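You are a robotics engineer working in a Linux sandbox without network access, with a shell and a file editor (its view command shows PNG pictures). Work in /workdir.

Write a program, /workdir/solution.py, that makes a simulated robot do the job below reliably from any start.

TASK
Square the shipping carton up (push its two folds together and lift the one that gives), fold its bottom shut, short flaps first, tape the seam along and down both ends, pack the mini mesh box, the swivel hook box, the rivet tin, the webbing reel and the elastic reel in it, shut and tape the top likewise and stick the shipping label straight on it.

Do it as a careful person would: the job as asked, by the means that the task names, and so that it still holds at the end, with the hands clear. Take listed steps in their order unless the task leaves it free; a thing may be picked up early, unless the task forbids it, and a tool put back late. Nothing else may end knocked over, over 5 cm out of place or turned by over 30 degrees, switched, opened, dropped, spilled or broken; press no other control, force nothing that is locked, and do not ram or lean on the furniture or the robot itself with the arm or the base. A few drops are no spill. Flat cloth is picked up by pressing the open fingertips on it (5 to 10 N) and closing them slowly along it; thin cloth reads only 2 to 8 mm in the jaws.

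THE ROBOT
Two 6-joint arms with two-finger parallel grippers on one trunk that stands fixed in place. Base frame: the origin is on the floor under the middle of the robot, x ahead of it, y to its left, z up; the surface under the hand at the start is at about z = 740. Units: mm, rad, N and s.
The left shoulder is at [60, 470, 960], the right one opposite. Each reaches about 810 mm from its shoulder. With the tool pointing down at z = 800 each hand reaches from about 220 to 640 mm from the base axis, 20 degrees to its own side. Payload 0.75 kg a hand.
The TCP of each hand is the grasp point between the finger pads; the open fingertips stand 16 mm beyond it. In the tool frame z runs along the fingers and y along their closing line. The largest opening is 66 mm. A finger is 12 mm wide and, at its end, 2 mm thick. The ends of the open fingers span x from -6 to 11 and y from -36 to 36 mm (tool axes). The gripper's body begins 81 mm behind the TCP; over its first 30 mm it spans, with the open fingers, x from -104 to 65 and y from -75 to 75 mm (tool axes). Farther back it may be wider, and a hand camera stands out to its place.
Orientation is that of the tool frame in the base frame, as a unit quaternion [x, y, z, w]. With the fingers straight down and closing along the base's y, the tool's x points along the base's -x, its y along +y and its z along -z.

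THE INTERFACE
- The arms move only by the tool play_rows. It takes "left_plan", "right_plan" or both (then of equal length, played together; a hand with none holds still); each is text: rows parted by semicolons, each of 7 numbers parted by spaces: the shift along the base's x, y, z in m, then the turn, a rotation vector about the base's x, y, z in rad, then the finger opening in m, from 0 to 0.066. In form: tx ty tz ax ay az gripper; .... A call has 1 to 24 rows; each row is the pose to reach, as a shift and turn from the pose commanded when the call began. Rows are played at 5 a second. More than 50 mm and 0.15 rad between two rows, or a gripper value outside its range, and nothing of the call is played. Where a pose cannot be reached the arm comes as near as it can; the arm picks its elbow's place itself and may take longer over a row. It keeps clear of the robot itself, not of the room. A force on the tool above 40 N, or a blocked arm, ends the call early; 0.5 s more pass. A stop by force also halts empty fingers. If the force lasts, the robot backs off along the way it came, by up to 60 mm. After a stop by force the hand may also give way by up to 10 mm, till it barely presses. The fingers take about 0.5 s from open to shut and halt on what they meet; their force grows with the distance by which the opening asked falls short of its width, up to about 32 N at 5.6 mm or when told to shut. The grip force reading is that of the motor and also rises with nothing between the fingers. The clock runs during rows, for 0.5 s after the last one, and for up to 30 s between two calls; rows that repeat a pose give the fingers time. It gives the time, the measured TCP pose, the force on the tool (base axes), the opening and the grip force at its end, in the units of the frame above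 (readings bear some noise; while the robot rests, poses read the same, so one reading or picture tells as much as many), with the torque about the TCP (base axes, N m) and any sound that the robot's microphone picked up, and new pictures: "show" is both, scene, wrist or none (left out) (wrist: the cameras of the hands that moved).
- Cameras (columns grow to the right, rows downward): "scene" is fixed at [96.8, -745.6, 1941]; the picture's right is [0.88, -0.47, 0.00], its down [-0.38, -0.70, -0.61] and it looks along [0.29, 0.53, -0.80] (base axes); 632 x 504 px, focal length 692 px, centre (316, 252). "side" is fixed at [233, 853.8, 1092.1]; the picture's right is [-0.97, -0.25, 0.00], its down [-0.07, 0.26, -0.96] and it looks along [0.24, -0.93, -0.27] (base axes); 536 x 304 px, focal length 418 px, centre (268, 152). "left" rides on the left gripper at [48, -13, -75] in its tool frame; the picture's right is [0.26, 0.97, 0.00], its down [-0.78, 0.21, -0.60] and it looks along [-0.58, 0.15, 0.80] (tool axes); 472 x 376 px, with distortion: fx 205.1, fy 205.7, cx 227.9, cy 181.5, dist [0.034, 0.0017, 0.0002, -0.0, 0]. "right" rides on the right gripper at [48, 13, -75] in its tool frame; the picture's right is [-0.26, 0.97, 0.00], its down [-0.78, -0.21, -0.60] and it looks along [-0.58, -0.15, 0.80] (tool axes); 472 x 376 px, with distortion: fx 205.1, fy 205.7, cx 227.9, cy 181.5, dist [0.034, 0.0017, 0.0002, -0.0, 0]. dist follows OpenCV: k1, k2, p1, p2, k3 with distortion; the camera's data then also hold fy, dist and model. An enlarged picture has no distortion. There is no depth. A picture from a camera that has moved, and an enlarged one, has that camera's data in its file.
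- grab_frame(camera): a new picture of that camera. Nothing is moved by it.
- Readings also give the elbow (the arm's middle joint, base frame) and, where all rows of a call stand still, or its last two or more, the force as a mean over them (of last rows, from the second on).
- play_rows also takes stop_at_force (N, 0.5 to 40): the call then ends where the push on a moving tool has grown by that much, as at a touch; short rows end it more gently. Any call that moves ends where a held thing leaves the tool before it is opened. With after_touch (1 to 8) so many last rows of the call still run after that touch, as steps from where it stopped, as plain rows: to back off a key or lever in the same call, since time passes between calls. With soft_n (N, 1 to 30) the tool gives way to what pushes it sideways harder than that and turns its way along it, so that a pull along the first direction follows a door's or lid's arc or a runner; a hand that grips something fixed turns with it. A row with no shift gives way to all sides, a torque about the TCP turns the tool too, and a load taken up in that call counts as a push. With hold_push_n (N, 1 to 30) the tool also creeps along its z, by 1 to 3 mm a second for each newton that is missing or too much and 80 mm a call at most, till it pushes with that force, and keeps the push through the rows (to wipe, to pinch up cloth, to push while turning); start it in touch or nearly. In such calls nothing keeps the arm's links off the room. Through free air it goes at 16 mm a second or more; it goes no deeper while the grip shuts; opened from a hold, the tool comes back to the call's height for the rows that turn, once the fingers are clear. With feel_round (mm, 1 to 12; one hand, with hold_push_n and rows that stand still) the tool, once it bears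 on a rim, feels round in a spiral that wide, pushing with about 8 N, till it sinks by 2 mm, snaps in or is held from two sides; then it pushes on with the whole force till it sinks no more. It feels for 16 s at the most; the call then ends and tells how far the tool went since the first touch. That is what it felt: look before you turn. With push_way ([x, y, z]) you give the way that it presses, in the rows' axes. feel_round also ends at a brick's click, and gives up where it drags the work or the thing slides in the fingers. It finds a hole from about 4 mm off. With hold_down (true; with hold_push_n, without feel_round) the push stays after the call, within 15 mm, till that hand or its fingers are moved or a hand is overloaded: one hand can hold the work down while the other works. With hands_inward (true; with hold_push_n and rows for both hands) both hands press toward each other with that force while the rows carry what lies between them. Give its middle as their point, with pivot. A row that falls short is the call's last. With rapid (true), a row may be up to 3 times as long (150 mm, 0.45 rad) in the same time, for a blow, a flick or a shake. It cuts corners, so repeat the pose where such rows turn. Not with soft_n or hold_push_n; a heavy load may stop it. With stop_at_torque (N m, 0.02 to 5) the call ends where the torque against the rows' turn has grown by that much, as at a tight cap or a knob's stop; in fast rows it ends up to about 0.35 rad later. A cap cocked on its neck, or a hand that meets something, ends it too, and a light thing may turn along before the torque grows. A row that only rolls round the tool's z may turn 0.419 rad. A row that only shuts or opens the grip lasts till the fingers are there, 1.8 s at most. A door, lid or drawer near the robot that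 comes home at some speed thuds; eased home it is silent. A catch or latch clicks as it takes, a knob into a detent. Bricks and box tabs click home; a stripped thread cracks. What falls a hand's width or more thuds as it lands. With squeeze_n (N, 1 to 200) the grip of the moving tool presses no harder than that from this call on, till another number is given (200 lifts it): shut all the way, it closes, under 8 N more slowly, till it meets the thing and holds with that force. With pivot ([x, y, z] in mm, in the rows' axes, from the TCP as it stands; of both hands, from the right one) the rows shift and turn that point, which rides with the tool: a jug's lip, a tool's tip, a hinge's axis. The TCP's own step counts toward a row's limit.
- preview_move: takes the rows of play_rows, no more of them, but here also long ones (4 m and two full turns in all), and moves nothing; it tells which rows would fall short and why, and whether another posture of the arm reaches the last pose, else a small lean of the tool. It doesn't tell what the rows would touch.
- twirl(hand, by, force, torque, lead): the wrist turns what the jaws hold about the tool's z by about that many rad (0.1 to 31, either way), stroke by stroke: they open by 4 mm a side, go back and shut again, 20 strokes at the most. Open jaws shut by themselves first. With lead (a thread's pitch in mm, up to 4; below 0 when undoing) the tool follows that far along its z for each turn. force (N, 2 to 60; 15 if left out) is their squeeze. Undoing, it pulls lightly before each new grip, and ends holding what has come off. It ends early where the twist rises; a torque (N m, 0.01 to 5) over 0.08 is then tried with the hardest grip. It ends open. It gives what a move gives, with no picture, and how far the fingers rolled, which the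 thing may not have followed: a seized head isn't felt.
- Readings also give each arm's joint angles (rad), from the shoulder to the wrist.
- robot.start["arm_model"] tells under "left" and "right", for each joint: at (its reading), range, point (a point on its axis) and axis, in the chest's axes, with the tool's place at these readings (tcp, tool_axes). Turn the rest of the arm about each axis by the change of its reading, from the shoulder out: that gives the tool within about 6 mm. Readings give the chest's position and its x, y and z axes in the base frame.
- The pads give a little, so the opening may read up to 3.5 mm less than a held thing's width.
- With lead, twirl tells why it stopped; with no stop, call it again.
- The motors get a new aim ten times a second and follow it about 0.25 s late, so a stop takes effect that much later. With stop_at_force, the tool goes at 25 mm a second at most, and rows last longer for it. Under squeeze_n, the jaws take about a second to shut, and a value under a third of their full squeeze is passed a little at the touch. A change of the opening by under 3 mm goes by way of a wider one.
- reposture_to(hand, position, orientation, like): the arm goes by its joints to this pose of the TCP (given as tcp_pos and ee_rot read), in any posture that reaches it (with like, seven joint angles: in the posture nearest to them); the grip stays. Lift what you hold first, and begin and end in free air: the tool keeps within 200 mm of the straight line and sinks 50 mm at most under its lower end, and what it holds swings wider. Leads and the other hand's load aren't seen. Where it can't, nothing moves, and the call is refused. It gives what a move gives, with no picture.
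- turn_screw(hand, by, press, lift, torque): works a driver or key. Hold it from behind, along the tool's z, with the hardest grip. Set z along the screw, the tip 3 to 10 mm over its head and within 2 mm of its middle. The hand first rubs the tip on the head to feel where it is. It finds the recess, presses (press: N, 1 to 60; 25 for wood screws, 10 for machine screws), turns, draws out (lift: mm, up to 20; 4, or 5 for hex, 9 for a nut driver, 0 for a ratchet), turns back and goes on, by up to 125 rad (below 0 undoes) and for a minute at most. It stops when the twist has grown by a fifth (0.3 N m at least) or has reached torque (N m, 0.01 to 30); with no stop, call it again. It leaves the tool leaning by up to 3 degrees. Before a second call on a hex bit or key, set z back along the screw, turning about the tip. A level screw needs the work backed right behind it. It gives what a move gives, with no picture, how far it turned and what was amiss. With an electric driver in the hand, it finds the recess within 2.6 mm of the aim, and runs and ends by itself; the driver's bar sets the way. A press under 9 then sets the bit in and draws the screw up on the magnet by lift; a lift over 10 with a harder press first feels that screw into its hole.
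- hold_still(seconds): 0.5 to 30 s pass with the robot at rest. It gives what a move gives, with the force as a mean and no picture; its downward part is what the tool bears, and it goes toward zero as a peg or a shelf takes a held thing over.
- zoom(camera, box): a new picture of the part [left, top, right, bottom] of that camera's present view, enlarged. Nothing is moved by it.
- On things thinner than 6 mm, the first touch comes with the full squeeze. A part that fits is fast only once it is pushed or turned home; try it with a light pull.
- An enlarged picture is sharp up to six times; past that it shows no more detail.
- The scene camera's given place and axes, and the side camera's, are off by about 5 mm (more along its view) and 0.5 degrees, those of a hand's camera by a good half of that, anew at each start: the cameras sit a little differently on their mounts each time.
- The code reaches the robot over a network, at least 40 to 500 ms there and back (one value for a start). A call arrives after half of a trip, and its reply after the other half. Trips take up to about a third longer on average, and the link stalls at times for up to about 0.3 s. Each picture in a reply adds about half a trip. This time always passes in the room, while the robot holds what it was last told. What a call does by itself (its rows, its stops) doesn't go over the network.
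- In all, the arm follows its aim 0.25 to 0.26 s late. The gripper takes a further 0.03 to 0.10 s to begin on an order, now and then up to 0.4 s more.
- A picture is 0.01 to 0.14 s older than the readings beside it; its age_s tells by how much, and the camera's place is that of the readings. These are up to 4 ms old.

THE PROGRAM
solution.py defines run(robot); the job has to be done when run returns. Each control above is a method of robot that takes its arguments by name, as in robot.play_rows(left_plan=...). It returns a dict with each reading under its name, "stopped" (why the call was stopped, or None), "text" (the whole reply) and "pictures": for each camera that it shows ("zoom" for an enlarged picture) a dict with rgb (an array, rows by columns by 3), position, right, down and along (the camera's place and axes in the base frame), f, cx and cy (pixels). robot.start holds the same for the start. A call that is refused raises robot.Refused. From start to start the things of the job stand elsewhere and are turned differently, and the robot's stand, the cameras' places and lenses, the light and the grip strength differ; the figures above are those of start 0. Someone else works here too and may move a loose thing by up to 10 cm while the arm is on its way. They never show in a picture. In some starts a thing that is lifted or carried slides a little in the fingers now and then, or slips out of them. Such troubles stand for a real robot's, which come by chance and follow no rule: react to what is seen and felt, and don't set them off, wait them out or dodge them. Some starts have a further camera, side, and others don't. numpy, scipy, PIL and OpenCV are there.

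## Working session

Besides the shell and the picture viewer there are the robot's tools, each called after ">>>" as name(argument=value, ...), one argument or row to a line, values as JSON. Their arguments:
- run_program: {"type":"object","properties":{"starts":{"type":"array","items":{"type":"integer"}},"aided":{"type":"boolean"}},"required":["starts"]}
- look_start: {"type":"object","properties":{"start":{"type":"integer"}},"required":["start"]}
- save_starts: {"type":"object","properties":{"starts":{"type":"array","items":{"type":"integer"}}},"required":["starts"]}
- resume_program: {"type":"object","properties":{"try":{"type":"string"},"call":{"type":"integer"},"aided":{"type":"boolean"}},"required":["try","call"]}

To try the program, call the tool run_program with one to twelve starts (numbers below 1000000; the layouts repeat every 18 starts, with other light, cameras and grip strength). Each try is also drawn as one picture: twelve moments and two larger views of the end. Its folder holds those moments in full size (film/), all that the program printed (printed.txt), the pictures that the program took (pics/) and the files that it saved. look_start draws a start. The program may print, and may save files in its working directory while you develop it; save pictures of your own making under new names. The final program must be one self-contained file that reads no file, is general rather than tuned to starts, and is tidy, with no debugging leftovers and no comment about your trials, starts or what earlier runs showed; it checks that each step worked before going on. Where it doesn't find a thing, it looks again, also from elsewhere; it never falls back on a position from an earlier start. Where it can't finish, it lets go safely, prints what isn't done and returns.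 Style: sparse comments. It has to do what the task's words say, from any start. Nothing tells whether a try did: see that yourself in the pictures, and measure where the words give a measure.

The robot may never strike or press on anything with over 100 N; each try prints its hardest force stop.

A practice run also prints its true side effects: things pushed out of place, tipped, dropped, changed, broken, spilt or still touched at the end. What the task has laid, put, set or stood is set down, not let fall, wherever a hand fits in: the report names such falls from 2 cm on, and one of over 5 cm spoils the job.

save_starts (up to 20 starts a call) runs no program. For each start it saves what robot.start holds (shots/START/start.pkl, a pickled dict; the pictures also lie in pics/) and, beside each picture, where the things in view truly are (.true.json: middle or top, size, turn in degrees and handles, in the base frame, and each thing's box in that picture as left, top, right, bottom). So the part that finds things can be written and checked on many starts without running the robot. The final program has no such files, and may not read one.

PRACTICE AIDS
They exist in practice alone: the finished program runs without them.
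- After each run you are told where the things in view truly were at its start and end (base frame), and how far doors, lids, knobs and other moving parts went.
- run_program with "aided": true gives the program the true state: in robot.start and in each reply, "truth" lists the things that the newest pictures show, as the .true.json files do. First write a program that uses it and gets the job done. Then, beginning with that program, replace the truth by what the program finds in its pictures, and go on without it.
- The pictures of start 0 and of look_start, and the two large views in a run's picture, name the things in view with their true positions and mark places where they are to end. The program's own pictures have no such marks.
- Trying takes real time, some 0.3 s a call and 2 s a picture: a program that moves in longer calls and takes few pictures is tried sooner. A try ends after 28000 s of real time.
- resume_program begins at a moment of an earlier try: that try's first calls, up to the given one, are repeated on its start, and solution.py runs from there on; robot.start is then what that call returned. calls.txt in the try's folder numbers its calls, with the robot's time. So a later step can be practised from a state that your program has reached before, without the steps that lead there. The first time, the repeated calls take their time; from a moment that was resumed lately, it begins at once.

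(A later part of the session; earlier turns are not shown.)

>>> run_program(
  starts=[213,214,215,216,217,218,219,220,221,222,223,224],
)

```text
start 213: the program ran to its end; ended at 1334 s after 708 calls; force stops 0; side effects: none; picture: runs/115_start213/film.png
truly, at the start (base frame, mm): shipping carton middle [453.0, 130.0, 742.0], turned -98.0 degrees; mini mesh box middle [563.0, 517.0, 762.0], turned 0.0 degrees; shipping carton inside top [409.0, 136.0, 828.0], turned -98.0 degrees; swivel hook box middle [518.0, 432.0, 757.0], turned 0.0 degrees; rivet tin middle [620.0, 432.0, 756.0], turned 0.0 degrees; webbing reel middle [513.0, 345.0, 759.0], turned 0.0 degrees; elastic reel middle [613.0, 345.0, 765.0], turned 0.0 degrees; shipping label middle [696.0, -312.0, 815.0], turned -97.0 degrees; shipping carton back bottom flap middle [338.0, -26.0, 752.0], turned to 0.0 degrees (shut 90.0, open 0.0); shipping carton back wall middle [431.0, -38.0, 752.0], turned to 178.0 degrees (shut 90.0, open 0.0); shipping carton back top flap middle [524.0, -51.0, 752.0], turned to 0.0 degrees (shut 90.0, open 0.0); shipping carton front bottom flap middle [360.0, 143.0, 742.0], turned to 0.0 degrees (shut 90.0, open 0.0); blue tape gun middle [407.0, -241.0, 769.0], turned 2.0 degrees; shipping carton left bottom flap middle [369.0, 177.0, 749.0], turned to 0.0 degrees (shut 90.0, open 0.0); shipping carton left wall middle [458.0, 165.0, 749.0], turned to 2.0 degrees (shut 90.0, open 0.0); shipping carton front top flap middle [546.0, 118.0, 742.0], turned to 0.0 degrees (shut 90.0, open 0.0)
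truly, at the end (base frame, mm): shipping carton middle [314.0, -77.0, 792.0], turned 144.0 degrees; mini mesh box middle [362.0, -6.0, 761.0], turned -126.0 degrees; shipping carton inside top [364.0, -7.0, 748.0], turned 144.0 degrees; swivel hook box middle [286.0, 30.0, 760.0], turned -122.0 degrees; rivet tin middle [420.0, -58.0, 759.0], turned -126.0 degrees; webbing reel middle [344.0, -28.0, 794.0], turned -127.0 degrees; elastic reel middle [380.0, 20.0, 800.0], turned -128.0 degrees; shipping label middle [338.0, -40.0, 845.0], turned 54.0 degrees; blue tape gun middle [404.0, -278.0, 769.0], turned -1.0 degrees; shipping carton left top flap middle [427.0, -53.0, 839.0], turned to 89.9 degrees (shut 90.0, open 0.0); shipping carton front top flap middle [339.0, -42.0, 843.0], turned to 90.2 degrees (shut 90.0, open 0.0); picking tray middle [565.0, 429.0, 746.0], turned 0.0 degrees; shipping carton right top flap middle [300.0, 40.0, 839.0], turned to 89.9 degrees (shut 90.0, open 0.0); shipping carton back top flap middle [388.0, 30.0, 843.0], turned to 90.1 degrees (shut 90.0, open 0.0); shipping carton left wall middle [462.0, -77.0, 792.0], turned to 89.3 degrees (shut 90.0, open 0.0); shipping carton back wall middle [413.0, 65.0, 792.0], turned to 90.7 degrees (shut 90.0, open 0.0)
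truly, parts that move: shipping carton back bottom flap turns from 90 (shut) to 0 (open) degrees: 0 at the start, -1.4 to 90.3 on the way, 90 at the end; shipping carton back wall turns from 90 (shut) to 0 (open) degrees: 178 at the start, 45 to 178 on the way, 90.7 at the end; shipping carton back top flap turns from 90 (shut) to 0 (open) degrees: 0 at the start, -73.8 to 90.3 on the way, 90.1 at the end; shipping carton front bottom flap turns from 90 (shut) to 0 (open) degrees: 0 at the start, -1.4 to 90.3 on the way, 90 at the end; shipping carton left bottom flap turns from 90 (shut) to 0 (open) degrees: 0 at the start, 0 to 146.5 on the way, 89.7 at the end; shipping carton left wall turns from 90 (shut) to 0 (open) degrees: 2 at the start, 2 to 135 on the way, 89.3 at the end; shipping carton front top flap turns from 90 (shut) to 0 (open) degrees: 0 at the start, -76.1 to 90.3 on the way, 90.2 at the end; shipping carton left top flap turns from 90 (shut) to 0 (open) degrees: 0 at the start, 0 to 141.3 on the way, 89.9 at the end
The carton is packed and labelled.

start 214: the program ran to its end; ended at 1288 s after 710 calls; force stops 0; side effects: none; picture: runs/115_start214/film.png
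truly, at the start (base frame, mm): shipping carton middle [477.0, -42.0, 742.0], turned -83.0 degrees; mini mesh box middle [524.0, 330.0, 762.0], turned -2.0 degrees; shipping carton inside top [433.0, -47.0, 828.0], turned -83.0 degrees; swivel hook box middle [476.0, 246.0, 757.0], turned -2.0 degrees; rivet tin middle [578.0, 243.0, 756.0], turned -2.0 degrees; webbing reel middle [468.0, 160.0, 759.0], turned -2.0 degrees; elastic reel middle [568.0, 156.0, 765.0], turned -2.0 degrees; shipping label middle [709.0, -440.0, 815.0], turned -115.0 degrees; picking tray middle [521.0, 240.0, 746.0], turned -2.0 degrees; shipping carton back bottom flap middle [405.0, -222.0, 752.0], turned to 0.0 degrees (shut 90.0, open 0.0); shipping carton front bottom flap middle [384.0, -53.0, 742.0], turned to 0.0 degrees (shut 90.0, open 0.0); shipping carton left bottom flap middle [384.0, -18.0, 749.0], turned to 0.0 degrees (shut 90.0, open 0.0); shipping carton right bottom flap middle [413.0, -256.0, 745.0], turned to -0.0 degrees (shut 90.0, open 0.0); shipping carton back wall middle [498.0, -211.0, 752.0], turned to 178.0 degrees (shut 90.0, open 0.0); shipping carton left wall middle [473.0, -7.0, 749.0], turned to 2.0 degrees (shut 90.0, open 0.0); shipping carton right wall middle [502.0, -246.0, 745.0], turned to 2.0 degrees (shut 90.0, open 0.0)
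truly, at the end (base frame, mm): shipping carton middle [298.0, -76.0, 792.0], turned 144.0 degrees; mini mesh box middle [350.0, -6.0, 761.0], turned -126.0 degrees; shipping carton inside top [349.0, -6.0, 748.0], turned 144.0 degrees; swivel hook box middle [276.0, 34.0, 760.0], turned -123.0 degrees; rivet tin middle [413.0, -63.0, 759.0], turned -126.0 degrees; webbing reel middle [329.0, -30.0, 794.0], turned -104.0 degrees; elastic reel middle [370.0, 21.0, 800.0], turned -105.0 degrees; shipping label middle [324.0, -36.0, 845.0], turned 54.0 degrees; blue tape gun middle [455.0, -468.0, 769.0], turned 18.0 degrees; picking tray middle [526.0, 243.0, 746.0], turned -2.0 degrees; shipping carton left top flap middle [412.0, -52.0, 839.0], turned to 89.9 degrees (shut 90.0, open 0.0); shipping carton front top flap middle [323.0, -41.0, 843.0], turned to 90.2 degrees (shut 90.0, open 0.0); shipping carton back top flap middle [374.0, 30.0, 843.0], turned to 90.1 degrees (shut 90.0, open 0.0); shipping carton left wall middle [447.0, -78.0, 792.0], turned to 89.3 degrees (shut 90.0, open 0.0); shipping carton back wall middle [399.0, 65.0, 792.0], turned to 90.7 degrees (shut 90.0, open 0.0); navy mesh sample middle [359.0, 606.0, 756.0]
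truly, parts that move: shipping carton back bottom flap turns from 90 (shut) to 0 (open) degrees: 0 at the start, -1.4 to 90.3 on the way, 90 at the end; shipping carton front bottom flap turns from 90 (shut) to 0 (open) degrees: 0 at the start, -1.4 to 90.3 on the way, 90 at the end; shipping carton left bottom flap turns from 90 (shut) to 0 (open) degrees: 0 at the start, 0 to 146.4 on the way, 89.7 at the end; shipping carton right bottom flap turns from 90 (shut) to 0 (open) degrees: -0 at the start, -0 to 142.9 on the way, 89.7 at the end; shipping carton back wall turns from 90 (shut) to 0 (open) degrees: 178 at the start, 45 to 178 on the way, 90.7 at the end; shipping carton left wall turns from 90 (shut) to 0 (open) degrees: 2 at the start, 2 to 135 on the way, 89.3 at the end; shipping carton right wall turns from 90 (shut) to 0 (open) degrees: 2 at the start, 2 to 135 on the way, 89.3 at the end; shipping carton left top flap turns from 90 (shut) to 0 (open) degrees: 0 at the start, 0 to 141.3 on the way, 89.9 at the end
The carton is packed and labelled.

start 215: the program ran to its end; ended at 1582 s after 701 calls; force stops 0; side effects: none; picture: runs/115_start215/film.png
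truly, at the start (base frame, mm): shipping carton middle [396.0, 5.0, 742.0], turned -87.0 degrees; mini mesh box middle [341.0, 398.0, 762.0], turned 13.0 degrees; shipping carton inside top [351.0, 2.0, 828.0], turned -87.0 degrees; swivel hook box middle [316.0, 305.0, 757.0], turned 13.0 degrees; rivet tin middle [415.0, 328.0, 756.0], turned 13.0 degrees; webbing reel middle [331.0, 219.0, 759.0], turned 13.0 degrees; elastic reel middle [428.0, 241.0, 765.0], turned 13.0 degrees; shipping label middle [649.0, -408.0, 815.0], turned -82.0 degrees; picking tray middle [361.0, 310.0, 746.0], turned 13.0 degrees; shipping carton left bottom flap middle [304.0, 35.0, 749.0], turned to 0.0 degrees (shut 90.0, open 0.0); shipping carton front bottom flap middle [302.0, 0.0, 742.0], turned to 0.0 degrees (shut 90.0, open 0.0); shipping carton left wall middle [394.0, 40.0, 749.0], turned to 2.0 degrees (shut 90.0, open 0.0); shipping carton back bottom flap middle [311.0, -170.0, 752.0], turned to 0.0 degrees (shut 90.0, open 0.0); shipping carton left top flap middle [484.0, 45.0, 749.0], turned to 0.0 degrees (shut 90.0, open 0.0); shipping carton back wall middle [405.0, -165.0, 752.0], turned to 178.0 degrees (shut 90.0, open 0.0); shipping carton front top flap middle [490.0, 10.0, 742.0], turned to 0.0 degrees (shut 90.0, open 0.0)
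truly, at the end (base frame, mm): shipping carton middle [307.0, -80.0, 792.0], turned 145.0 degrees; mini mesh box middle [358.0, -7.0, 761.0], turned -126.0 degrees; shipping carton inside top [357.0, -9.0, 748.0], turned 145.0 degrees; swivel hook box middle [283.0, 27.0, 760.0], turned -121.0 degrees; rivet tin middle [419.0, -62.0, 759.0], turned -122.0 degrees; webbing reel middle [336.0, -33.0, 794.0], turned -81.0 degrees; elastic reel middle [372.0, 16.0, 800.0], turned -103.0 degrees; shipping label middle [335.0, -39.0, 845.0], turned 55.0 degrees; blue tape gun middle [366.0, -344.0, 769.0], turned -27.0 degrees; picking tray middle [370.0, 316.0, 746.0], turned 13.0 degrees; shipping carton front top flap middle [332.0, -45.0, 843.0], turned to 90.2 degrees (shut 90.0, open 0.0); shipping carton left top flap middle [420.0, -54.0, 839.0], turned to 89.9 degrees (shut 90.0, open 0.0); shipping carton right top flap middle [292.0, 37.0, 839.0], turned to 89.9 degrees (shut 90.0, open 0.0); shipping carton back top flap middle [380.0, 28.0, 843.0], turned to 90.1 degrees (shut 90.0, open 0.0); shipping carton back wall middle [405.0, 63.0, 792.0], turned to 90.8 degrees (shut 90.0, open 0.0); shipping carton right wall middle [257.0, 62.0, 792.0], turned to 89.2 degrees (shut 90.0, open 0.0)
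truly, parts that move: shipping carton left bottom flap turns from 90 (shut) to 0 (open) degrees: 0 at the start, 0 to 145.7 on the way, 89.7 at the end; shipping carton front bottom flap turns from 90 (shut) to 0 (open) degrees: 0 at the start, -0.8 to 90.3 on the way, 90 at the end; shipping carton left wall turns from 90 (shut) to 0 (open) degrees: 2 at the start, 2 to 135 on the way, 89.2 at the end; shipping carton back bottom flap turns from 90 (shut) to 0 (open) degrees: 0 at the start, -1.3 to 90.3 on the way, 90 at the end; shipping carton left top flap turns from 90 (shut) to 0 (open) degrees: 0 at the start, 0 to 141.3 on the way, 89.9 at the end; shipping carton back wall turns from 90 (shut) to 0 (open) degrees: 178 at the start, 45 to 178 on the way, 90.8 at the end; shipping carton front top flap turns from 90 (shut) to 0 (open) degrees: 0 at the start, -74.5 to 90.3 on the way, 90.2 at the end; shipping carton back top flap turns from 90 (shut) to 0 (open) degrees: 0 at the start, -77.5 to 90.3 on the way, 90.1 at the end
The carton is packed and labelled.

start 216: the program ran to its end; ended at 1338 s after 684 calls; force stops 0; side effects: none; picture: runs/115_start216/film.png
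truly, at the start (base frame, mm): shipping carton middle [445.0, -60.0, 742.0], turned -84.0 degrees; mini mesh box middle [599.0, 241.0, 762.0], turned -106.0 degrees; shipping carton inside top [400.0, -65.0, 828.0], turned -84.0 degrees; swivel hook box middle [529.0, 308.0, 757.0], turned -106.0 degrees; rivet tin middle [502.0, 210.0, 756.0], turned -106.0 degrees; webbing reel middle [447.0, 336.0, 759.0], turned -106.0 degrees; elastic reel middle [420.0, 240.0, 765.0], turned -106.0 degrees; shipping label middle [636.0, -415.0, 815.0], turned -95.0 degrees; shipping carton front bottom flap middle [351.0, -70.0, 742.0], turned to 0.0 degrees (shut 90.0, open 0.0); shipping carton left bottom flap middle [351.0, -35.0, 749.0], turned to 0.0 degrees (shut 90.0, open 0.0); shipping carton back bottom flap middle [370.0, -239.0, 752.0], turned to 0.0 degrees (shut 90.0, open 0.0); shipping carton left wall middle [441.0, -25.0, 749.0], turned to 2.0 degrees (shut 90.0, open 0.0); shipping carton back wall middle [463.0, -229.0, 752.0], turned to 178.0 degrees (shut 90.0, open 0.0); shipping carton right bottom flap middle [378.0, -274.0, 745.0], turned to -0.0 degrees (shut 90.0, open 0.0); picking tray middle [512.0, 266.0, 746.0], turned -106.0 degrees; shipping carton right wall middle [467.0, -264.0, 745.0], turned to 2.0 degrees (shut 90.0, open 0.0)
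truly, at the end (base frame, mm): shipping carton middle [317.0, -79.0, 792.0], turned 148.0 degrees; mini mesh box middle [360.0, -5.0, 761.0], turned 56.0 degrees; shipping carton inside top [363.0, -6.0, 748.0], turned 148.0 degrees; swivel hook box middle [282.0, 28.0, 760.0], turned 61.0 degrees; rivet tin middle [421.0, -55.0, 759.0], turned 148.0 degrees; webbing reel middle [346.0, -28.0, 794.0], turned 123.0 degrees; elastic reel middle [380.0, 22.0, 800.0], turned 146.0 degrees; shipping label middle [339.0, -41.0, 845.0], turned 57.0 degrees; blue tape gun middle [418.0, -454.0, 769.0], turned -14.0 degrees; picking tray middle [519.0, 269.0, 746.0], turned -105.0 degrees; shipping carton front top flap middle [340.0, -43.0, 843.0], turned to 90.2 degrees (shut 90.0, open 0.0); shipping carton left top flap middle [429.0, -48.0, 839.0], turned to 89.9 degrees (shut 90.0, open 0.0); shipping carton back top flap middle [385.0, 32.0, 843.0], turned to 90.1 degrees (shut 90.0, open 0.0); shipping carton right top flap middle [296.0, 37.0, 839.0], turned to 89.9 degrees (shut 90.0, open 0.0); shipping carton back wall middle [408.0, 68.0, 792.0], turned to 90.7 degrees (shut 90.0, open 0.0); shipping carton left wall middle [466.0, -71.0, 792.0], turned to 89.3 degrees (shut 90.0, open 0.0)
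truly, parts that move: shipping carton front bottom flap turns from 90 (shut) to 0 (open) degrees: 0 at the start, -1.4 to 90.3 on the way, 90 at the end; shipping carton left bottom flap turns from 90 (shut) to 0 (open) degrees: 0 at the start, 0 to 146.1 on the way, 89.7 at the end; shipping carton back bottom flap turns from 90 (shut) to 0 (open) degrees: 0 at the start, -1.4 to 90.3 on the way, 90 at the end; shipping carton left wall turns from 90 (shut) to 0 (open) degrees: 2 at the start, 2 to 135 on the way, 89.3 at the end; shipping carton back wall turns from 90 (shut) to 0 (open) degrees: 178 at the start, 45 to 178 on the way, 90.7 at the end; shipping carton right bottom flap turns from 90 (shut) to 0 (open) degrees: -0 at the start, -0 to 141.6 on the way, 89.7 at the end; shipping carton right wall turns from 90 (shut) to 0 (open) degrees: 2 at the start, 2 to 135 on the way, 89.3 at the end; shipping carton right top flap turns from 90 (shut) to 0 (open) degrees: -0 at the start, -0 to 139.3 on the way, 89.9 at the end
The carton is packed and labelled.

start 217: the program ran to its end; ended at 1288 s after 689 calls; force stops 0; side effects: none; picture: runs/115_start217/film.png
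truly, at the start (base frame, mm): shipping carton middle [426.0, 79.0, 742.0], turned -89.0 degrees; mini mesh box middle [742.0, 366.0, 762.0], turned -78.0 degrees; shipping carton inside top [382.0, 78.0, 828.0], turned -89.0 degrees; swivel hook box middle [650.0, 392.0, 757.0], turned -78.0 degrees; rivet tin middle [671.0, 292.0, 756.0], turned -78.0 degrees; webbing reel middle [564.0, 378.0, 759.0], turned -78.0 degrees; elastic reel middle [585.0, 281.0, 765.0], turned -78.0 degrees; shipping label middle [690.0, -325.0, 815.0], turned -92.0 degrees; shipping carton back bottom flap middle [336.0, -93.0, 752.0], turned to 0.0 degrees (shut 90.0, open 0.0); shipping carton back wall middle [430.0, -91.0, 752.0], turned to 178.0 degrees (shut 90.0, open 0.0); shipping carton front bottom flap middle [333.0, 77.0, 742.0], turned to 0.0 degrees (shut 90.0, open 0.0); shipping carton right bottom flap middle [341.0, -128.0, 745.0], turned to -0.0 degrees (shut 90.0, open 0.0); shipping carton left bottom flap middle [336.0, 112.0, 749.0], turned to 0.0 degrees (shut 90.0, open 0.0); shipping carton right wall middle [431.0, -126.0, 745.0], turned to 2.0 degrees (shut 90.0, open 0.0); shipping carton left wall middle [426.0, 114.0, 749.0], turned to 2.0 degrees (shut 90.0, open 0.0); shipping carton back top flap middle [524.0, -89.0, 752.0], turned to 0.0 degrees (shut 90.0, open 0.0)
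truly, at the end (base frame, mm): shipping carton middle [299.0, -70.0, 792.0], turned 146.0 degrees; mini mesh box middle [348.0, 6.0, 761.0], turned -126.0 degrees; shipping carton inside top [348.0, 2.0, 748.0], turned 146.0 degrees; swivel hook box middle [270.0, 38.0, 760.0], turned -121.0 degrees; rivet tin middle [409.0, -47.0, 759.0], turned 169.0 degrees; webbing reel middle [331.0, -16.0, 794.0], turned 171.0 degrees; elastic reel middle [365.0, 29.0, 800.0], turned 166.0 degrees; shipping label middle [324.0, -31.0, 845.0], turned 55.0 degrees; blue tape gun middle [443.0, -310.0, 769.0], turned 6.0 degrees; shipping carton left top flap middle [412.0, -42.0, 839.0], turned to 89.9 degrees (shut 90.0, open 0.0); shipping carton front top flap middle [323.0, -34.0, 843.0], turned to 90.2 degrees (shut 90.0, open 0.0); shipping carton right top flap middle [282.0, 47.0, 839.0], turned to 89.9 degrees (shut 90.0, open 0.0); shipping carton back top flap middle [371.0, 39.0, 843.0], turned to 90.1 degrees (shut 90.0, open 0.0); shipping carton back wall middle [395.0, 75.0, 792.0], turned to 90.8 degrees (shut 90.0, open 0.0); shipping carton right wall middle [246.0, 71.0, 792.0], turned to 89.2 degrees (shut 90.0, open 0.0); shipping carton left wall middle [447.0, -66.0, 792.0], turned to 89.2 degrees (shut 90.0, open 0.0)
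truly, parts that move: shipping carton back bottom flap turns from 90 (shut) to 0 (open) degrees: 0 at the start, -1.5 to 90.3 on the way, 90 at the end; shipping carton back wall turns from 90 (shut) to 0 (open) degrees: 178 at the start, 45 to 178 on the way, 90.8 at the end; shipping carton front bottom flap turns from 90 (shut) to 0 (open) degrees: 0 at the start, -1.4 to 90.3 on the way, 90 at the end; shipping carton right bottom flap turns from 90 (shut) to 0 (open) degrees: -0 at the start, -0 to 143.2 on the way, 89.7 at the end; shipping carton left bottom flap turns from 90 (shut) to 0 (open) degrees: 0 at the start, 0 to 145.7 on the way, 89.7 at the end; shipping carton right wall turns from 90 (shut) to 0 (open) degrees: 2 at the start, 2 to 135 on the way, 89.2 at the end; shipping carton left wall turns from 90 (shut) to 0 (open) degrees: 2 at the start, 2 to 135 on the way, 89.2 at the end; shipping carton back top flap turns from 90 (shut) to 0 (open) degrees: 0 at the start, -75.8 to 90.3 on the way, 90.1 at the end
The carton is packed and labelled.

start 218: the program ran to its end; ended at 1411 s after 689 calls; force stops 0; side effects: none; picture: runs/115_start218/film.png
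truly, at the start (base frame, mm): shipping carton middle [436.0, 31.0, 742.0], turned -89.0 degrees; mini mesh box middle [652.0, 328.0, 762.0], turned -90.0 degrees; shipping carton inside top [392.0, 30.0, 828.0], turned -89.0 degrees; swivel hook box middle [567.0, 372.0, 757.0], turned -90.0 degrees; rivet tin middle [567.0, 270.0, 756.0], turned -90.0 degrees; webbing reel middle [480.0, 377.0, 759.0], turned -90.0 degrees; elastic reel middle [480.0, 277.0, 765.0], turned -90.0 degrees; shipping label middle [646.0, -401.0, 815.0], turned -83.0 degrees; shipping carton front bottom flap middle [342.0, 29.0, 742.0], turned to 0.0 degrees (shut 90.0, open 0.0); shipping carton back bottom flap middle [345.0, -141.0, 752.0], turned to 0.0 degrees (shut 90.0, open 0.0); shipping carton left bottom flap middle [346.0, 65.0, 749.0], turned to 0.0 degrees (shut 90.0, open 0.0); shipping carton right bottom flap middle [350.0, -176.0, 745.0], turned to -0.0 degrees (shut 90.0, open 0.0); shipping carton back wall middle [439.0, -139.0, 752.0], turned to 178.0 degrees (shut 90.0, open 0.0); shipping carton left wall middle [436.0, 66.0, 749.0], turned to 2.0 degrees (shut 90.0, open 0.0); shipping carton right wall middle [440.0, -174.0, 745.0], turned to 2.0 degrees (shut 90.0, open 0.0); shipping carton front top flap middle [530.0, 32.0, 742.0], turned to 0.0 degrees (shut 90.0, open 0.0)
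truly, at the end (base frame, mm): shipping carton middle [306.0, -71.0, 792.0], turned 145.0 degrees; mini mesh box middle [351.0, 2.0, 761.0], turned -127.0 degrees; shipping carton inside top [355.0, 0.0, 748.0], turned 145.0 degrees; swivel hook box middle [277.0, 34.0, 760.0], turned -122.0 degrees; rivet tin middle [418.0, -56.0, 759.0], turned 166.0 degrees; webbing reel middle [338.0, -20.0, 794.0], turned 166.0 degrees; elastic reel middle [374.0, 27.0, 800.0], turned 165.0 degrees; shipping label middle [329.0, -31.0, 845.0], turned 55.0 degrees; blue tape gun middle [410.0, -406.0, 769.0], turned 15.0 degrees; shipping carton right top flap middle [291.0, 46.0, 839.0], turned to 89.9 degrees (shut 90.0, open 0.0); picking tray middle [562.0, 333.0, 746.0], turned -90.0 degrees; shipping carton back top flap middle [379.0, 37.0, 843.0], turned to 90.1 degrees (shut 90.0, open 0.0); shipping carton front top flap middle [330.0, -35.0, 843.0], turned to 90.2 degrees (shut 90.0, open 0.0); shipping carton back wall middle [404.0, 72.0, 792.0], turned to 90.6 degrees (shut 90.0, open 0.0); shipping carton left top flap middle [419.0, -45.0, 839.0], turned to 89.9 degrees (shut 90.0, open 0.0); shipping carton left wall middle [455.0, -69.0, 792.0], turned to 89.4 degrees (shut 90.0, open 0.0)
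truly, parts that move: shipping carton front bottom flap turns from 90 (shut) to 0 (open) degrees: 0 at the start, -1 to 90.3 on the way, 90 at the end; shipping carton back bottom flap turns from 90 (shut) to 0 (open) degrees: 0 at the start, -1.5 to 90.3 on the way, 90 at the end; shipping carton left bottom flap turns from 90 (shut) to 0 (open) degrees: 0 at the start, 0 to 145.7 on the way, 89.7 at the end; shipping carton right bottom flap turns from 90 (shut) to 0 (open) degrees: -0 at the start, -0 to 143.3 on the way, 89.7 at the end; shipping carton back wall turns from 90 (shut) to 0 (open) degrees: 178 at the start, 45 to 178 on the way, 90.6 at the end; shipping carton left wall turns from 90 (shut) to 0 (open) degrees: 2 at the start, 2 to 135.1 on the way, 89.4 at the end; shipping carton right wall turns from 90 (shut) to 0 (open) degrees: 2 at the start, 2 to 135.1 on the way, 89.4 at the end; shipping carton front top flap turns from 90 (shut) to 0 (open) degrees: 0 at the start, -76 to 90.3 on the way, 90.2 at the end
The carton is packed and labelled.

start 219: the program ran to its end; ended at 1270 s after 699 calls; force stops 0; side effects: none; picture: runs/115_start219/film.png
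truly, at the start (base frame, mm): mini mesh box middle [550.0, 313.0, 762.0], turned 96.0 degrees; shipping carton inside top [445.0, 18.0, 828.0], turned -120.0 degrees; swivel hook box middle [639.0, 277.0, 757.0], turned 96.0 degrees; rivet tin middle [629.0, 379.0, 756.0], turned 96.0 degrees; webbing reel middle [726.0, 281.0, 759.0], turned 96.0 degrees; elastic reel middle [716.0, 381.0, 765.0], turned 96.0 degrees; shipping label middle [697.0, -387.0, 815.0], turned -78.0 degrees; shipping carton back bottom flap middle [319.0, -106.0, 752.0], turned to 0.0 degrees (shut 90.0, open 0.0); shipping carton right bottom flap middle [305.0, -138.0, 745.0], turned to -0.0 degrees (shut 90.0, open 0.0); shipping carton back wall middle [400.0, -152.0, 752.0], turned to 178.0 degrees (shut 90.0, open 0.0); shipping carton front bottom flap middle [402.0, 42.0, 742.0], turned to 0.0 degrees (shut 90.0, open 0.0); shipping carton left bottom flap middle [423.0, 71.0, 749.0], turned to 0.0 degrees (shut 90.0, open 0.0); shipping carton right wall middle [383.0, -183.0, 745.0], turned to 2.0 degrees (shut 90.0, open 0.0); shipping carton left wall middle [501.0, 26.0, 749.0], turned to 2.0 degrees (shut 90.0, open 0.0); shipping carton back top flap middle [482.0, -198.0, 752.0], turned to 0.0 degrees (shut 90.0, open 0.0); shipping carton right top flap middle [461.0, -227.0, 745.0], turned to -0.0 degrees (shut 90.0, open 0.0)
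truly, at the end (base frame, mm): shipping carton middle [304.0, -78.0, 792.0], turned 145.0 degrees; mini mesh box middle [352.0, -4.0, 761.0], turned 56.0 degrees; shipping carton inside top [354.0, -7.0, 748.0], turned 145.0 degrees; swivel hook box middle [274.0, 32.0, 760.0], turned 60.0 degrees; rivet tin middle [414.0, -61.0, 759.0], turned -10.0 degrees; webbing reel middle [333.0, -32.0, 794.0], turned -10.0 degrees; elastic reel middle [364.0, 18.0, 800.0], turned -33.0 degrees; shipping label middle [327.0, -38.0, 845.0], turned 55.0 degrees; blue tape gun middle [437.0, -413.0, 769.0], turned -7.0 degrees; shipping carton front top flap middle [329.0, -42.0, 843.0], turned to 90.2 degrees (shut 90.0, open 0.0); shipping carton left top flap middle [415.0, -51.0, 839.0], turned to 89.9 degrees (shut 90.0, open 0.0); shipping carton right top flap middle [288.0, 41.0, 839.0], turned to 89.9 degrees (shut 90.0, open 0.0); shipping carton back top flap middle [374.0, 33.0, 843.0], turned to 90.1 degrees (shut 90.0, open 0.0); shipping carton back wall middle [398.0, 68.0, 792.0], turned to 92.3 degrees (shut 90.0, open 0.0); shipping carton left wall middle [451.0, -74.0, 792.0], turned to 87.7 degrees (shut 90.0, open 0.0); shipping carton right wall middle [251.0, 65.0, 792.0], turned to 87.7 degrees (shut 90.0, open 0.0)
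truly, parts that move: shipping carton back bottom flap turns from 90 (shut) to 0 (open) degrees: 0 at the start, -1.4 to 90.3 on the way, 90 at the end; shipping carton right bottom flap turns from 90 (shut) to 0 (open) degrees: -0 at the start, -0 to 143.3 on the way, 89.7 at the end; shipping carton back wall turns from 90 (shut) to 0 (open) degrees: 178 at the start, 45 to 178 on the way, 92.3 at the end; shipping carton front bottom flap turns from 90 (shut) to 0 (open) degrees: 0 at the start, -1 to 90.3 on the way, 90 at the end; shipping carton left bottom flap turns from 90 (shut) to 0 (open) degrees: 0 at the start, 0 to 146.6 on the way, 89.7 at the end; shipping carton right wall turns from 90 (shut) to 0 (open) degrees: 2 at the start, 2 to 135 on the way, 87.7 at the end; shipping carton left wall turns from 90 (shut) to 0 (open) degrees: 2 at the start, 2 to 135 on the way, 87.7 at the end; shipping carton back top flap turns from 90 (shut) to 0 (open) degrees: 0 at the start, -76.6 to 90.3 on the way, 90.1 at the end
The carton is packed and labelled.

start 220: the program ran to its end; ended at 1263 s after 698 calls; force stops 1, the hardest at 40 N; side effects: none; picture: runs/115_start220/film.png
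truly, at the start (base frame, mm): shipping carton middle [401.0, -1.0, 742.0], turned -95.0 degrees; mini mesh box middle [512.0, 333.0, 762.0], turned 74.0 degrees; shipping carton inside top [356.0, 3.0, 828.0], turned -95.0 degrees; swivel hook box middle [582.0, 267.0, 757.0], turned 74.0 degrees; rivet tin middle [610.0, 365.0, 756.0], turned 74.0 degrees; webbing reel middle [664.0, 239.0, 759.0], turned 74.0 degrees; elastic reel middle [691.0, 335.0, 765.0], turned 74.0 degrees; shipping label middle [657.0, -380.0, 815.0], turned -90.0 degrees; shipping carton front bottom flap middle [307.0, 8.0, 742.0], turned to 0.0 degrees (shut 90.0, open 0.0); shipping carton left bottom flap middle [314.0, 43.0, 749.0], turned to 0.0 degrees (shut 90.0, open 0.0); shipping carton back bottom flap middle [291.0, -161.0, 752.0], turned to 0.0 degrees (shut 90.0, open 0.0); shipping carton left wall middle [404.0, 34.0, 749.0], turned to 2.0 degrees (shut 90.0, open 0.0); shipping carton back wall middle [385.0, -170.0, 752.0], turned to 178.0 degrees (shut 90.0, open 0.0); shipping carton right bottom flap middle [292.0, -196.0, 745.0], turned to -0.0 degrees (shut 90.0, open 0.0); shipping carton right wall middle [381.0, -205.0, 745.0], turned to 2.0 degrees (shut 90.0, open 0.0); shipping carton left top flap middle [493.0, 26.0, 749.0], turned to 0.0 degrees (shut 90.0, open 0.0)
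truly, at the end (base frame, mm): shipping carton middle [313.0, -71.0, 792.0], turned 145.0 degrees; mini mesh box middle [364.0, 2.0, 761.0], turned -126.0 degrees; shipping carton inside top [362.0, 1.0, 748.0], turned 145.0 degrees; swivel hook box middle [287.0, 39.0, 760.0], turned 58.0 degrees; rivet tin middle [429.0, -53.0, 759.0], turned -61.0 degrees; webbing reel middle [344.0, -23.0, 794.0], turned -35.0 degrees; elastic reel middle [378.0, 28.0, 800.0], turned -36.0 degrees; shipping label middle [335.0, -33.0, 845.0], turned 55.0 degrees; blue tape gun middle [421.0, -382.0, 769.0], turned 0.0 degrees; shipping carton right top flap middle [297.0, 47.0, 839.0], turned to 89.9 degrees (shut 90.0, open 0.0); shipping carton back top flap middle [385.0, 38.0, 843.0], turned to 90.1 degrees (shut 90.0, open 0.0); shipping carton front top flap middle [338.0, -35.0, 843.0], turned to 90.2 degrees (shut 90.0, open 0.0); shipping carton left top flap middle [426.0, -44.0, 839.0], turned to 89.9 degrees (shut 90.0, open 0.0); shipping carton back wall middle [410.0, 73.0, 792.0], turned to 90.8 degrees (shut 90.0, open 0.0); shipping carton right wall middle [261.0, 71.0, 792.0], turned to 89.2 degrees (shut 90.0, open 0.0); shipping carton left wall middle [462.0, -68.0, 792.0], turned to 89.2 degrees (shut 90.0, open 0.0)
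truly, parts that move: shipping carton front bottom flap turns from 90 (shut) to 0 (open) degrees: 0 at the start, -1.4 to 90.3 on the way, 90 at the end; shipping carton left bottom flap turns from 90 (shut) to 0 (open) degrees: 0 at the start, 0 to 146.7 on the way, 89.7 at the end; shipping carton back bottom flap turns from 90 (shut) to 0 (open) degrees: 0 at the start, -1.5 to 90.3 on the way, 90 at the end; shipping carton left wall turns from 90 (shut) to 0 (open) degrees: 2 at the start, 2 to 135 on the way, 89.2 at the end; shipping carton back wall turns from 90 (shut) to 0 (open) degrees: 178 at the start, 45 to 178 on the way, 90.8 at the end; shipping carton right bottom flap turns from 90 (shut) to 0 (open) degrees: -0 at the start, -0 to 141.9 on the way, 89.7 at the end; shipping carton right wall turns from 90 (shut) to 0 (open) degrees: 2 at the start, 2 to 135 on the way, 89.2 at the end; shipping carton left top flap turns from 90 (shut) to 0 (open) degrees: 0 at the start, 0 to 141.3 on the way, 89.9 at the end
The carton is packed and labelled.

start 221: the program ran to its end; ended at 1199 s after 601 calls; force stops 0; side effects: picking tray was pushed out of place; picture: runs/115_start221/film.png
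truly, at the start (base frame, mm): shipping carton middle [315.0, -4.0, 742.0], turned -85.0 degrees; mini mesh box middle [648.0, 250.0, 762.0], turned -86.0 degrees; shipping carton inside top [270.0, -8.0, 828.0], turned -85.0 degrees; swivel hook box middle [560.0, 290.0, 757.0], turned -86.0 degrees; rivet tin middle [567.0, 188.0, 756.0], turned -86.0 degrees; webbing reel middle [473.0, 289.0, 759.0], turned -86.0 degrees; elastic reel middle [479.0, 189.0, 765.0], turned -86.0 degrees; shipping label middle [706.0, -410.0, 815.0], turned -89.0 degrees; shipping carton back wall middle [329.0, -174.0, 752.0], turned to 178.0 degrees (shut 90.0, open 0.0); shipping carton back bottom flap middle [236.0, -182.0, 752.0], turned to 0.0 degrees (shut 90.0, open 0.0); shipping carton front bottom flap middle [221.0, -12.0, 742.0], turned to 0.0 degrees (shut 90.0, open 0.0); shipping carton left bottom flap middle [222.0, 23.0, 749.0], turned to 0.0 degrees (shut 90.0, open 0.0); shipping carton left wall middle [312.0, 31.0, 749.0], turned to 2.0 degrees (shut 90.0, open 0.0); picking tray middle [558.0, 244.0, 746.0], turned -86.0 degrees; shipping carton right bottom flap middle [242.0, -216.0, 745.0], turned to -0.0 degrees (shut 90.0, open 0.0); shipping carton right wall middle [332.0, -209.0, 745.0], turned to 2.0 degrees (shut 90.0, open 0.0)
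truly, at the end (base frame, mm): shipping carton middle [316.0, -73.0, 792.0], turned 146.0 degrees; mini mesh box middle [367.0, 0.0, 761.0], turned -125.0 degrees; shipping carton inside top [364.0, -1.0, 748.0], turned 146.0 degrees; swivel hook box middle [285.0, 37.0, 760.0], turned -118.0 degrees; rivet tin middle [432.0, -55.0, 759.0], turned 170.0 degrees; webbing reel middle [372.0, 19.0, 794.0], turned 174.0 degrees; elastic reel middle [339.0, 86.0, 773.0], turned -122.0 degrees; shipping label middle [706.0, -410.0, 815.0], turned -89.0 degrees; shipping carton front top flap middle [300.0, -97.0, 875.0], turned to -42.3 degrees (shut 90.0, open 0.0); shipping carton back top flap middle [426.0, 99.0, 874.0], turned to -44.4 degrees (shut 90.0, open 0.0); blue tape gun middle [491.0, -381.0, 769.0], turned -20.0 degrees; picking tray middle [480.0, 366.0, 746.0], turned -87.0 degrees; shipping carton right top flap middle [296.0, 46.0, 853.0], turned to 71.7 degrees (shut 90.0, open 0.0); shipping carton back wall middle [409.0, 74.0, 792.0], turned to 91.2 degrees (shut 90.0, open 0.0); shipping carton left top flap middle [428.0, -44.0, 842.0], turned to 86.0 degrees (shut 90.0, open 0.0); shipping carton right wall middle [261.0, 68.0, 792.0], turned to 88.8 degrees (shut 90.0, open 0.0)
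truly, parts that move: shipping carton back wall turns from 90 (shut) to 0 (open) degrees: 178 at the start, 45 to 178 on the way, 91.2 at the end; shipping carton back bottom flap turns from 90 (shut) to 0 (open) degrees: 0 at the start, -1.5 to 90.3 on the way, 90 at the end; shipping carton front bottom flap turns from 90 (shut) to 0 (open) degrees: 0 at the start, -1.2 to 90.3 on the way, 90 at the end; shipping carton left bottom flap turns from 90 (shut) to 0 (open) degrees: 0 at the start, 0 to 146.6 on the way, 89.7 at the end; shipping carton left wall turns from 90 (shut) to 0 (open) degrees: 2 at the start, 2 to 135.1 on the way, 88.8 at the end; shipping carton right bottom flap turns from 90 (shut) to 0 (open) degrees: -0 at the start, -0 to 142.5 on the way, 89.7 at the end; shipping carton right wall turns from 90 (shut) to 0 (open) degrees: 2 at the start, 2 to 135.1 on the way, 88.8 at the end; shipping carton left top flap turns from 90 (shut) to 0 (open) degrees: 0 at the start, 0 to 141.3 on the way, 86 at the end
Stopped: the short flaps do not stay down. Not done: folding the short top flaps, folding the long top flaps, taping the top, labelling, putting the tray back.

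start 222: the program ran to its end; ended at 1244 s after 677 calls; force stops 0; side effects: none; picture: runs/115_start222/film.png
truly, at the start (base frame, mm): shipping carton middle [405.0, 79.0, 742.0], turned -94.0 degrees; mini mesh box middle [651.0, 349.0, 762.0], turned -87.0 degrees; shipping carton inside top [360.0, 82.0, 828.0], turned -94.0 degrees; swivel hook box middle [563.0, 389.0, 757.0], turned -87.0 degrees; rivet tin middle [569.0, 287.0, 756.0], turned -87.0 degrees; webbing reel middle [476.0, 389.0, 759.0], turned -87.0 degrees; elastic reel middle [482.0, 289.0, 765.0], turned -87.0 degrees; shipping label middle [689.0, -343.0, 815.0], turned -91.0 degrees; shipping carton back wall middle [393.0, -90.0, 752.0], turned to 178.0 degrees (shut 90.0, open 0.0); shipping carton back bottom flap middle [299.0, -84.0, 752.0], turned to 0.0 degrees (shut 90.0, open 0.0); shipping carton front bottom flap middle [311.0, 86.0, 742.0], turned to 0.0 degrees (shut 90.0, open 0.0); shipping carton back top flap middle [487.0, -97.0, 752.0], turned to 0.0 degrees (shut 90.0, open 0.0); shipping carton left wall middle [407.0, 114.0, 749.0], turned to 2.0 degrees (shut 90.0, open 0.0); shipping carton left bottom flap middle [317.0, 120.0, 749.0], turned to 0.0 degrees (shut 90.0, open 0.0); shipping carton front top flap middle [498.0, 73.0, 742.0], turned to 0.0 degrees (shut 90.0, open 0.0); shipping carton left top flap middle [497.0, 108.0, 749.0], turned to 0.0 degrees (shut 90.0, open 0.0)
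truly, at the end (base frame, mm): shipping carton middle [298.0, -69.0, 792.0], turned 145.0 degrees; mini mesh box middle [348.0, 2.0, 761.0], turned -126.0 degrees; shipping carton inside top [348.0, 2.0, 748.0], turned 145.0 degrees; swivel hook box middle [270.0, 35.0, 760.0], turned -121.0 degrees; rivet tin middle [410.0, -55.0, 759.0], turned 166.0 degrees; webbing reel middle [331.0, -20.0, 794.0], turned 143.0 degrees; elastic reel middle [367.0, 27.0, 800.0], turned 165.0 degrees; shipping label middle [323.0, -33.0, 845.0], turned 55.0 degrees; blue tape gun middle [423.0, -310.0, 769.0], turned -6.0 degrees; shipping carton right top flap middle [283.0, 48.0, 839.0], turned to 89.9 degrees (shut 90.0, open 0.0); shipping carton back top flap middle [371.0, 39.0, 843.0], turned to 90.1 degrees (shut 90.0, open 0.0); shipping carton back wall middle [396.0, 74.0, 792.0], turned to 90.8 degrees (shut 90.0, open 0.0); picking tray middle [568.0, 349.0, 746.0], turned -86.0 degrees; shipping carton left top flap middle [411.0, -43.0, 839.0], turned to 89.9 degrees (shut 90.0, open 0.0); shipping carton front top flap middle [323.0, -34.0, 843.0], turned to 90.2 degrees (shut 90.0, open 0.0); shipping carton right wall middle [248.0, 73.0, 792.0], turned to 89.2 degrees (shut 90.0, open 0.0)
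truly, parts that move: shipping carton back wall turns from 90 (shut) to 0 (open) degrees: 178 at the start, 45 to 178 on the way, 90.8 at the end; shipping carton back bottom flap turns from 90 (shut) to 0 (open) degrees: 0 at the start, -1.4 to 90.3 on the way, 90 at the end; shipping carton front bottom flap turns from 90 (shut) to 0 (open) degrees: 0 at the start, -1.4 to 90.3 on the way, 90 at the end; shipping carton back top flap turns from 90 (shut) to 0 (open) degrees: 0 at the start, -76 to 90.3 on the way, 90.1 at the end; shipping carton left wall turns from 90 (shut) to 0 (open) degrees: 2 at the start, 2 to 135 on the way, 89.2 at the end; shipping carton left bottom flap turns from 90 (shut) to 0 (open) degrees: 0 at the start, 0 to 145.8 on the way, 89.7 at the end; shipping carton front top flap turns from 90 (shut) to 0 (open) degrees: 0 at the start, -76.3 to 90.3 on the way, 90.2 at the end; shipping carton left top flap turns from 90 (shut) to 0 (open) degrees: 0 at the start, 0 to 141.3 on the way, 89.9 at the end
The carton is packed and labelled.

start 223: the program ran to its end; ended at 1213 s after 665 calls; force stops 0; side effects: none; picture: runs/115_start223/film.png
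truly, at the start (base frame, mm): shipping carton middle [479.0, 42.0, 742.0], turned -102.0 degrees; mini mesh box middle [376.0, 383.0, 762.0], turned 80.0 degrees; shipping carton inside top [435.0, 52.0, 828.0], turned -102.0 degrees; swivel hook box middle [452.0, 324.0, 757.0], turned 80.0 degrees; rivet tin middle [470.0, 424.0, 756.0], turned 80.0 degrees; webbing reel middle [536.0, 303.0, 759.0], turned 80.0 degrees; elastic reel middle [554.0, 402.0, 765.0], turned 80.0 degrees; shipping label middle [716.0, -348.0, 815.0], turned -89.0 degrees; shipping carton back bottom flap middle [351.0, -104.0, 752.0], turned to 0.0 degrees (shut 90.0, open 0.0); shipping carton front bottom flap middle [387.0, 62.0, 742.0], turned to 0.0 degrees (shut 90.0, open 0.0); shipping carton left bottom flap middle [398.0, 96.0, 749.0], turned to 0.0 degrees (shut 90.0, open 0.0); shipping carton right bottom flap middle [347.0, -139.0, 745.0], turned to -0.0 degrees (shut 90.0, open 0.0); shipping carton back wall middle [443.0, -124.0, 752.0], turned to 178.0 degrees (shut 90.0, open 0.0); shipping carton left wall middle [486.0, 77.0, 749.0], turned to 2.0 degrees (shut 90.0, open 0.0); shipping carton right wall middle [435.0, -158.0, 745.0], turned to 2.0 degrees (shut 90.0, open 0.0); picking tray middle [464.0, 367.0, 746.0], turned 80.0 degrees
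truly, at the end (base frame, mm): shipping carton middle [301.0, -74.0, 792.0], turned 145.0 degrees; mini mesh box middle [352.0, -2.0, 761.0], turned 54.0 degrees; shipping carton inside top [351.0, -3.0, 748.0], turned 145.0 degrees; swivel hook box middle [274.0, 33.0, 760.0], turned 58.0 degrees; rivet tin middle [414.0, -58.0, 759.0], turned -14.0 degrees; webbing reel middle [331.0, -27.0, 794.0], turned -35.0 degrees; elastic reel middle [367.0, 22.0, 800.0], turned -36.0 degrees; shipping label middle [322.0, -37.0, 845.0], turned 56.0 degrees; blue tape gun middle [468.0, -355.0, 769.0], turned -6.0 degrees; picking tray middle [464.0, 367.0, 746.0], turned 80.0 degrees; shipping carton right top flap middle [285.0, 43.0, 839.0], turned to 90.0 degrees (shut 90.0, open 0.0); shipping carton back top flap middle [374.0, 34.0, 843.0], turned to 90.1 degrees (shut 90.0, open 0.0); shipping carton back wall middle [398.0, 70.0, 792.0], turned to 90.6 degrees (shut 90.0, open 0.0); shipping carton front top flap middle [326.0, -38.0, 843.0], turned to 90.2 degrees (shut 90.0, open 0.0); shipping carton left top flap middle [415.0, -47.0, 839.0], turned to 90.0 degrees (shut 90.0, open 0.0); shipping carton left wall middle [450.0, -71.0, 792.0], turned to 89.4 degrees (shut 90.0, open 0.0)
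truly, parts that move: shipping carton back bottom flap turns from 90 (shut) to 0 (open) degrees: 0 at the start, -1.5 to 90.3 on the way, 90 at the end; shipping carton front bottom flap turns from 90 (shut) to 0 (open) degrees: 0 at the start, -1.3 to 90.3 on the way, 90 at the end; shipping carton left bottom flap turns from 90 (shut) to 0 (open) degrees: 0 at the start, 0 to 146.5 on the way, 89.7 at the end; shipping carton right bottom flap turns from 90 (shut) to 0 (open) degrees: -0 at the start, -0 to 143.2 on the way, 89.7 at the end; shipping carton back wall turns from 90 (shut) to 0 (open) degrees: 178 at the start, 45 to 178 on the way, 90.6 at the end; shipping carton left wall turns from 90 (shut) to 0 (open) degrees: 2 at the start, 2 to 135 on the way, 89.4 at the end; shipping carton right wall turns from 90 (shut) to 0 (open) degrees: 2 at the start, 2 to 135 on the way, 89.4 at the end; shipping carton left top flap turns from 90 (shut) to 0 (open) degrees: 0 at the start, 0 to 141.3 on the way, 90 at the end
The carton is packed and labelled.

start 224: the program ran to its end; ended at 1471 s after 697 calls; force stops 0; side effects: none; picture: runs/115_start224/film.png
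truly, at the start (base frame, mm): shipping carton middle [452.0, 128.0, 742.0], turned -118.0 degrees; mini mesh box middle [483.0, 398.0, 762.0], turned 93.0 degrees; shipping carton inside top [413.0, 149.0, 828.0], turned -118.0 degrees; swivel hook box middle [570.0, 358.0, 757.0], turned 93.0 degrees; rivet tin middle [565.0, 460.0, 756.0], turned 93.0 degrees; webbing reel middle [657.0, 357.0, 759.0], turned 93.0 degrees; elastic reel middle [652.0, 457.0, 765.0], turned 93.0 degrees; shipping label middle [644.0, -299.0, 815.0], turned -93.0 degrees; shipping carton back wall middle [371.0, -21.0, 752.0], turned to 178.0 degrees (shut 90.0, open 0.0); shipping carton back bottom flap middle [288.0, 23.0, 752.0], turned to 0.0 degrees (shut 90.0, open 0.0); shipping carton right wall middle [354.0, -52.0, 745.0], turned to 2.0 degrees (shut 90.0, open 0.0); shipping carton right bottom flap middle [275.0, -9.0, 745.0], turned to -0.0 degrees (shut 90.0, open 0.0); shipping carton back top flap middle [454.0, -66.0, 752.0], turned to 0.0 degrees (shut 90.0, open 0.0); shipping carton right top flap middle [433.0, -95.0, 745.0], turned to -0.0 degrees (shut 90.0, open 0.0); shipping carton front bottom flap middle [369.0, 173.0, 742.0], turned to 0.0 degrees (shut 90.0, open 0.0); shipping carton left wall middle [469.0, 159.0, 749.0], turned to 2.0 degrees (shut 90.0, open 0.0)
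truly, at the end (base frame, mm): shipping carton middle [302.0, -75.0, 792.0], turned 145.0 degrees; mini mesh box middle [349.0, -3.0, 761.0], turned 54.0 degrees; swivel hook box middle [278.0, 37.0, 760.0], turned 59.0 degrees; rivet tin middle [416.0, -60.0, 759.0], turned -39.0 degrees; webbing reel middle [331.0, -24.0, 794.0], turned -37.0 degrees; elastic reel middle [370.0, 23.0, 800.0], turned -37.0 degrees; shipping label middle [323.0, -38.0, 845.0], turned 55.0 degrees; blue tape gun middle [390.0, -285.0, 769.0], turned 37.0 degrees; shipping carton back top flap middle [374.0, 34.0, 843.0], turned to 90.1 degrees (shut 90.0, open 0.0); shipping carton back wall middle [399.0, 69.0, 792.0], turned to 90.9 degrees (shut 90.0, open 0.0); shipping carton left top flap middle [414.0, -48.0, 839.0], turned to 90.0 degrees (shut 90.0, open 0.0); shipping carton front top flap middle [326.0, -39.0, 843.0], turned to 90.2 degrees (shut 90.0, open 0.0); picking tray middle [574.0, 402.0, 746.0], turned 93.0 degrees; shipping carton left wall middle [450.0, -72.0, 792.0], turned to 89.1 degrees (shut 90.0, open 0.0); shipping carton right bottom flap middle [286.0, 42.0, 745.0], turned to 89.7 degrees (shut 90.0, open 0.0); label feeder middle [670.0, -301.0, 777.0], turned -93.0 degrees
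truly, parts that move: shipping carton back wall turns from 90 (shut) to 0 (open) degrees: 178 at the start, 45 to 178 on the way, 90.9 at the end; shipping carton back bottom flap turns from 90 (shut) to 0 (open) degrees: 0 at the start, -1.4 to 90.3 on the way, 90 at the end; shipping carton right wall turns from 90 (shut) to 0 (open) degrees: 2 at the start, 2 to 135 on the way, 89.1 at the end; shipping carton right bottom flap turns from 90 (shut) to 0 (open) degrees: -0 at the start, -0 to 142.5 on the way, 89.7 at the end; shipping carton back top flap turns from 90 (shut) to 0 (open) degrees: 0 at the start, -75.7 to 90.3 on the way, 90.1 at the end; shipping carton right top flap turns from 90 (shut) to 0 (open) degrees: -0 at the start, -0 to 139.3 on the way, 90 at the end; shipping carton front bottom flap turns from 90 (shut) to 0 (open) degrees: 0 at the start, -1.5 to 90.3 on the way, 90 at the end; shipping carton left wall turns from 90 (shut) to 0 (open) degrees: 2 at the start, 2 to 135 on the way, 89.1 at the end
The carton is packed and labelled.
```

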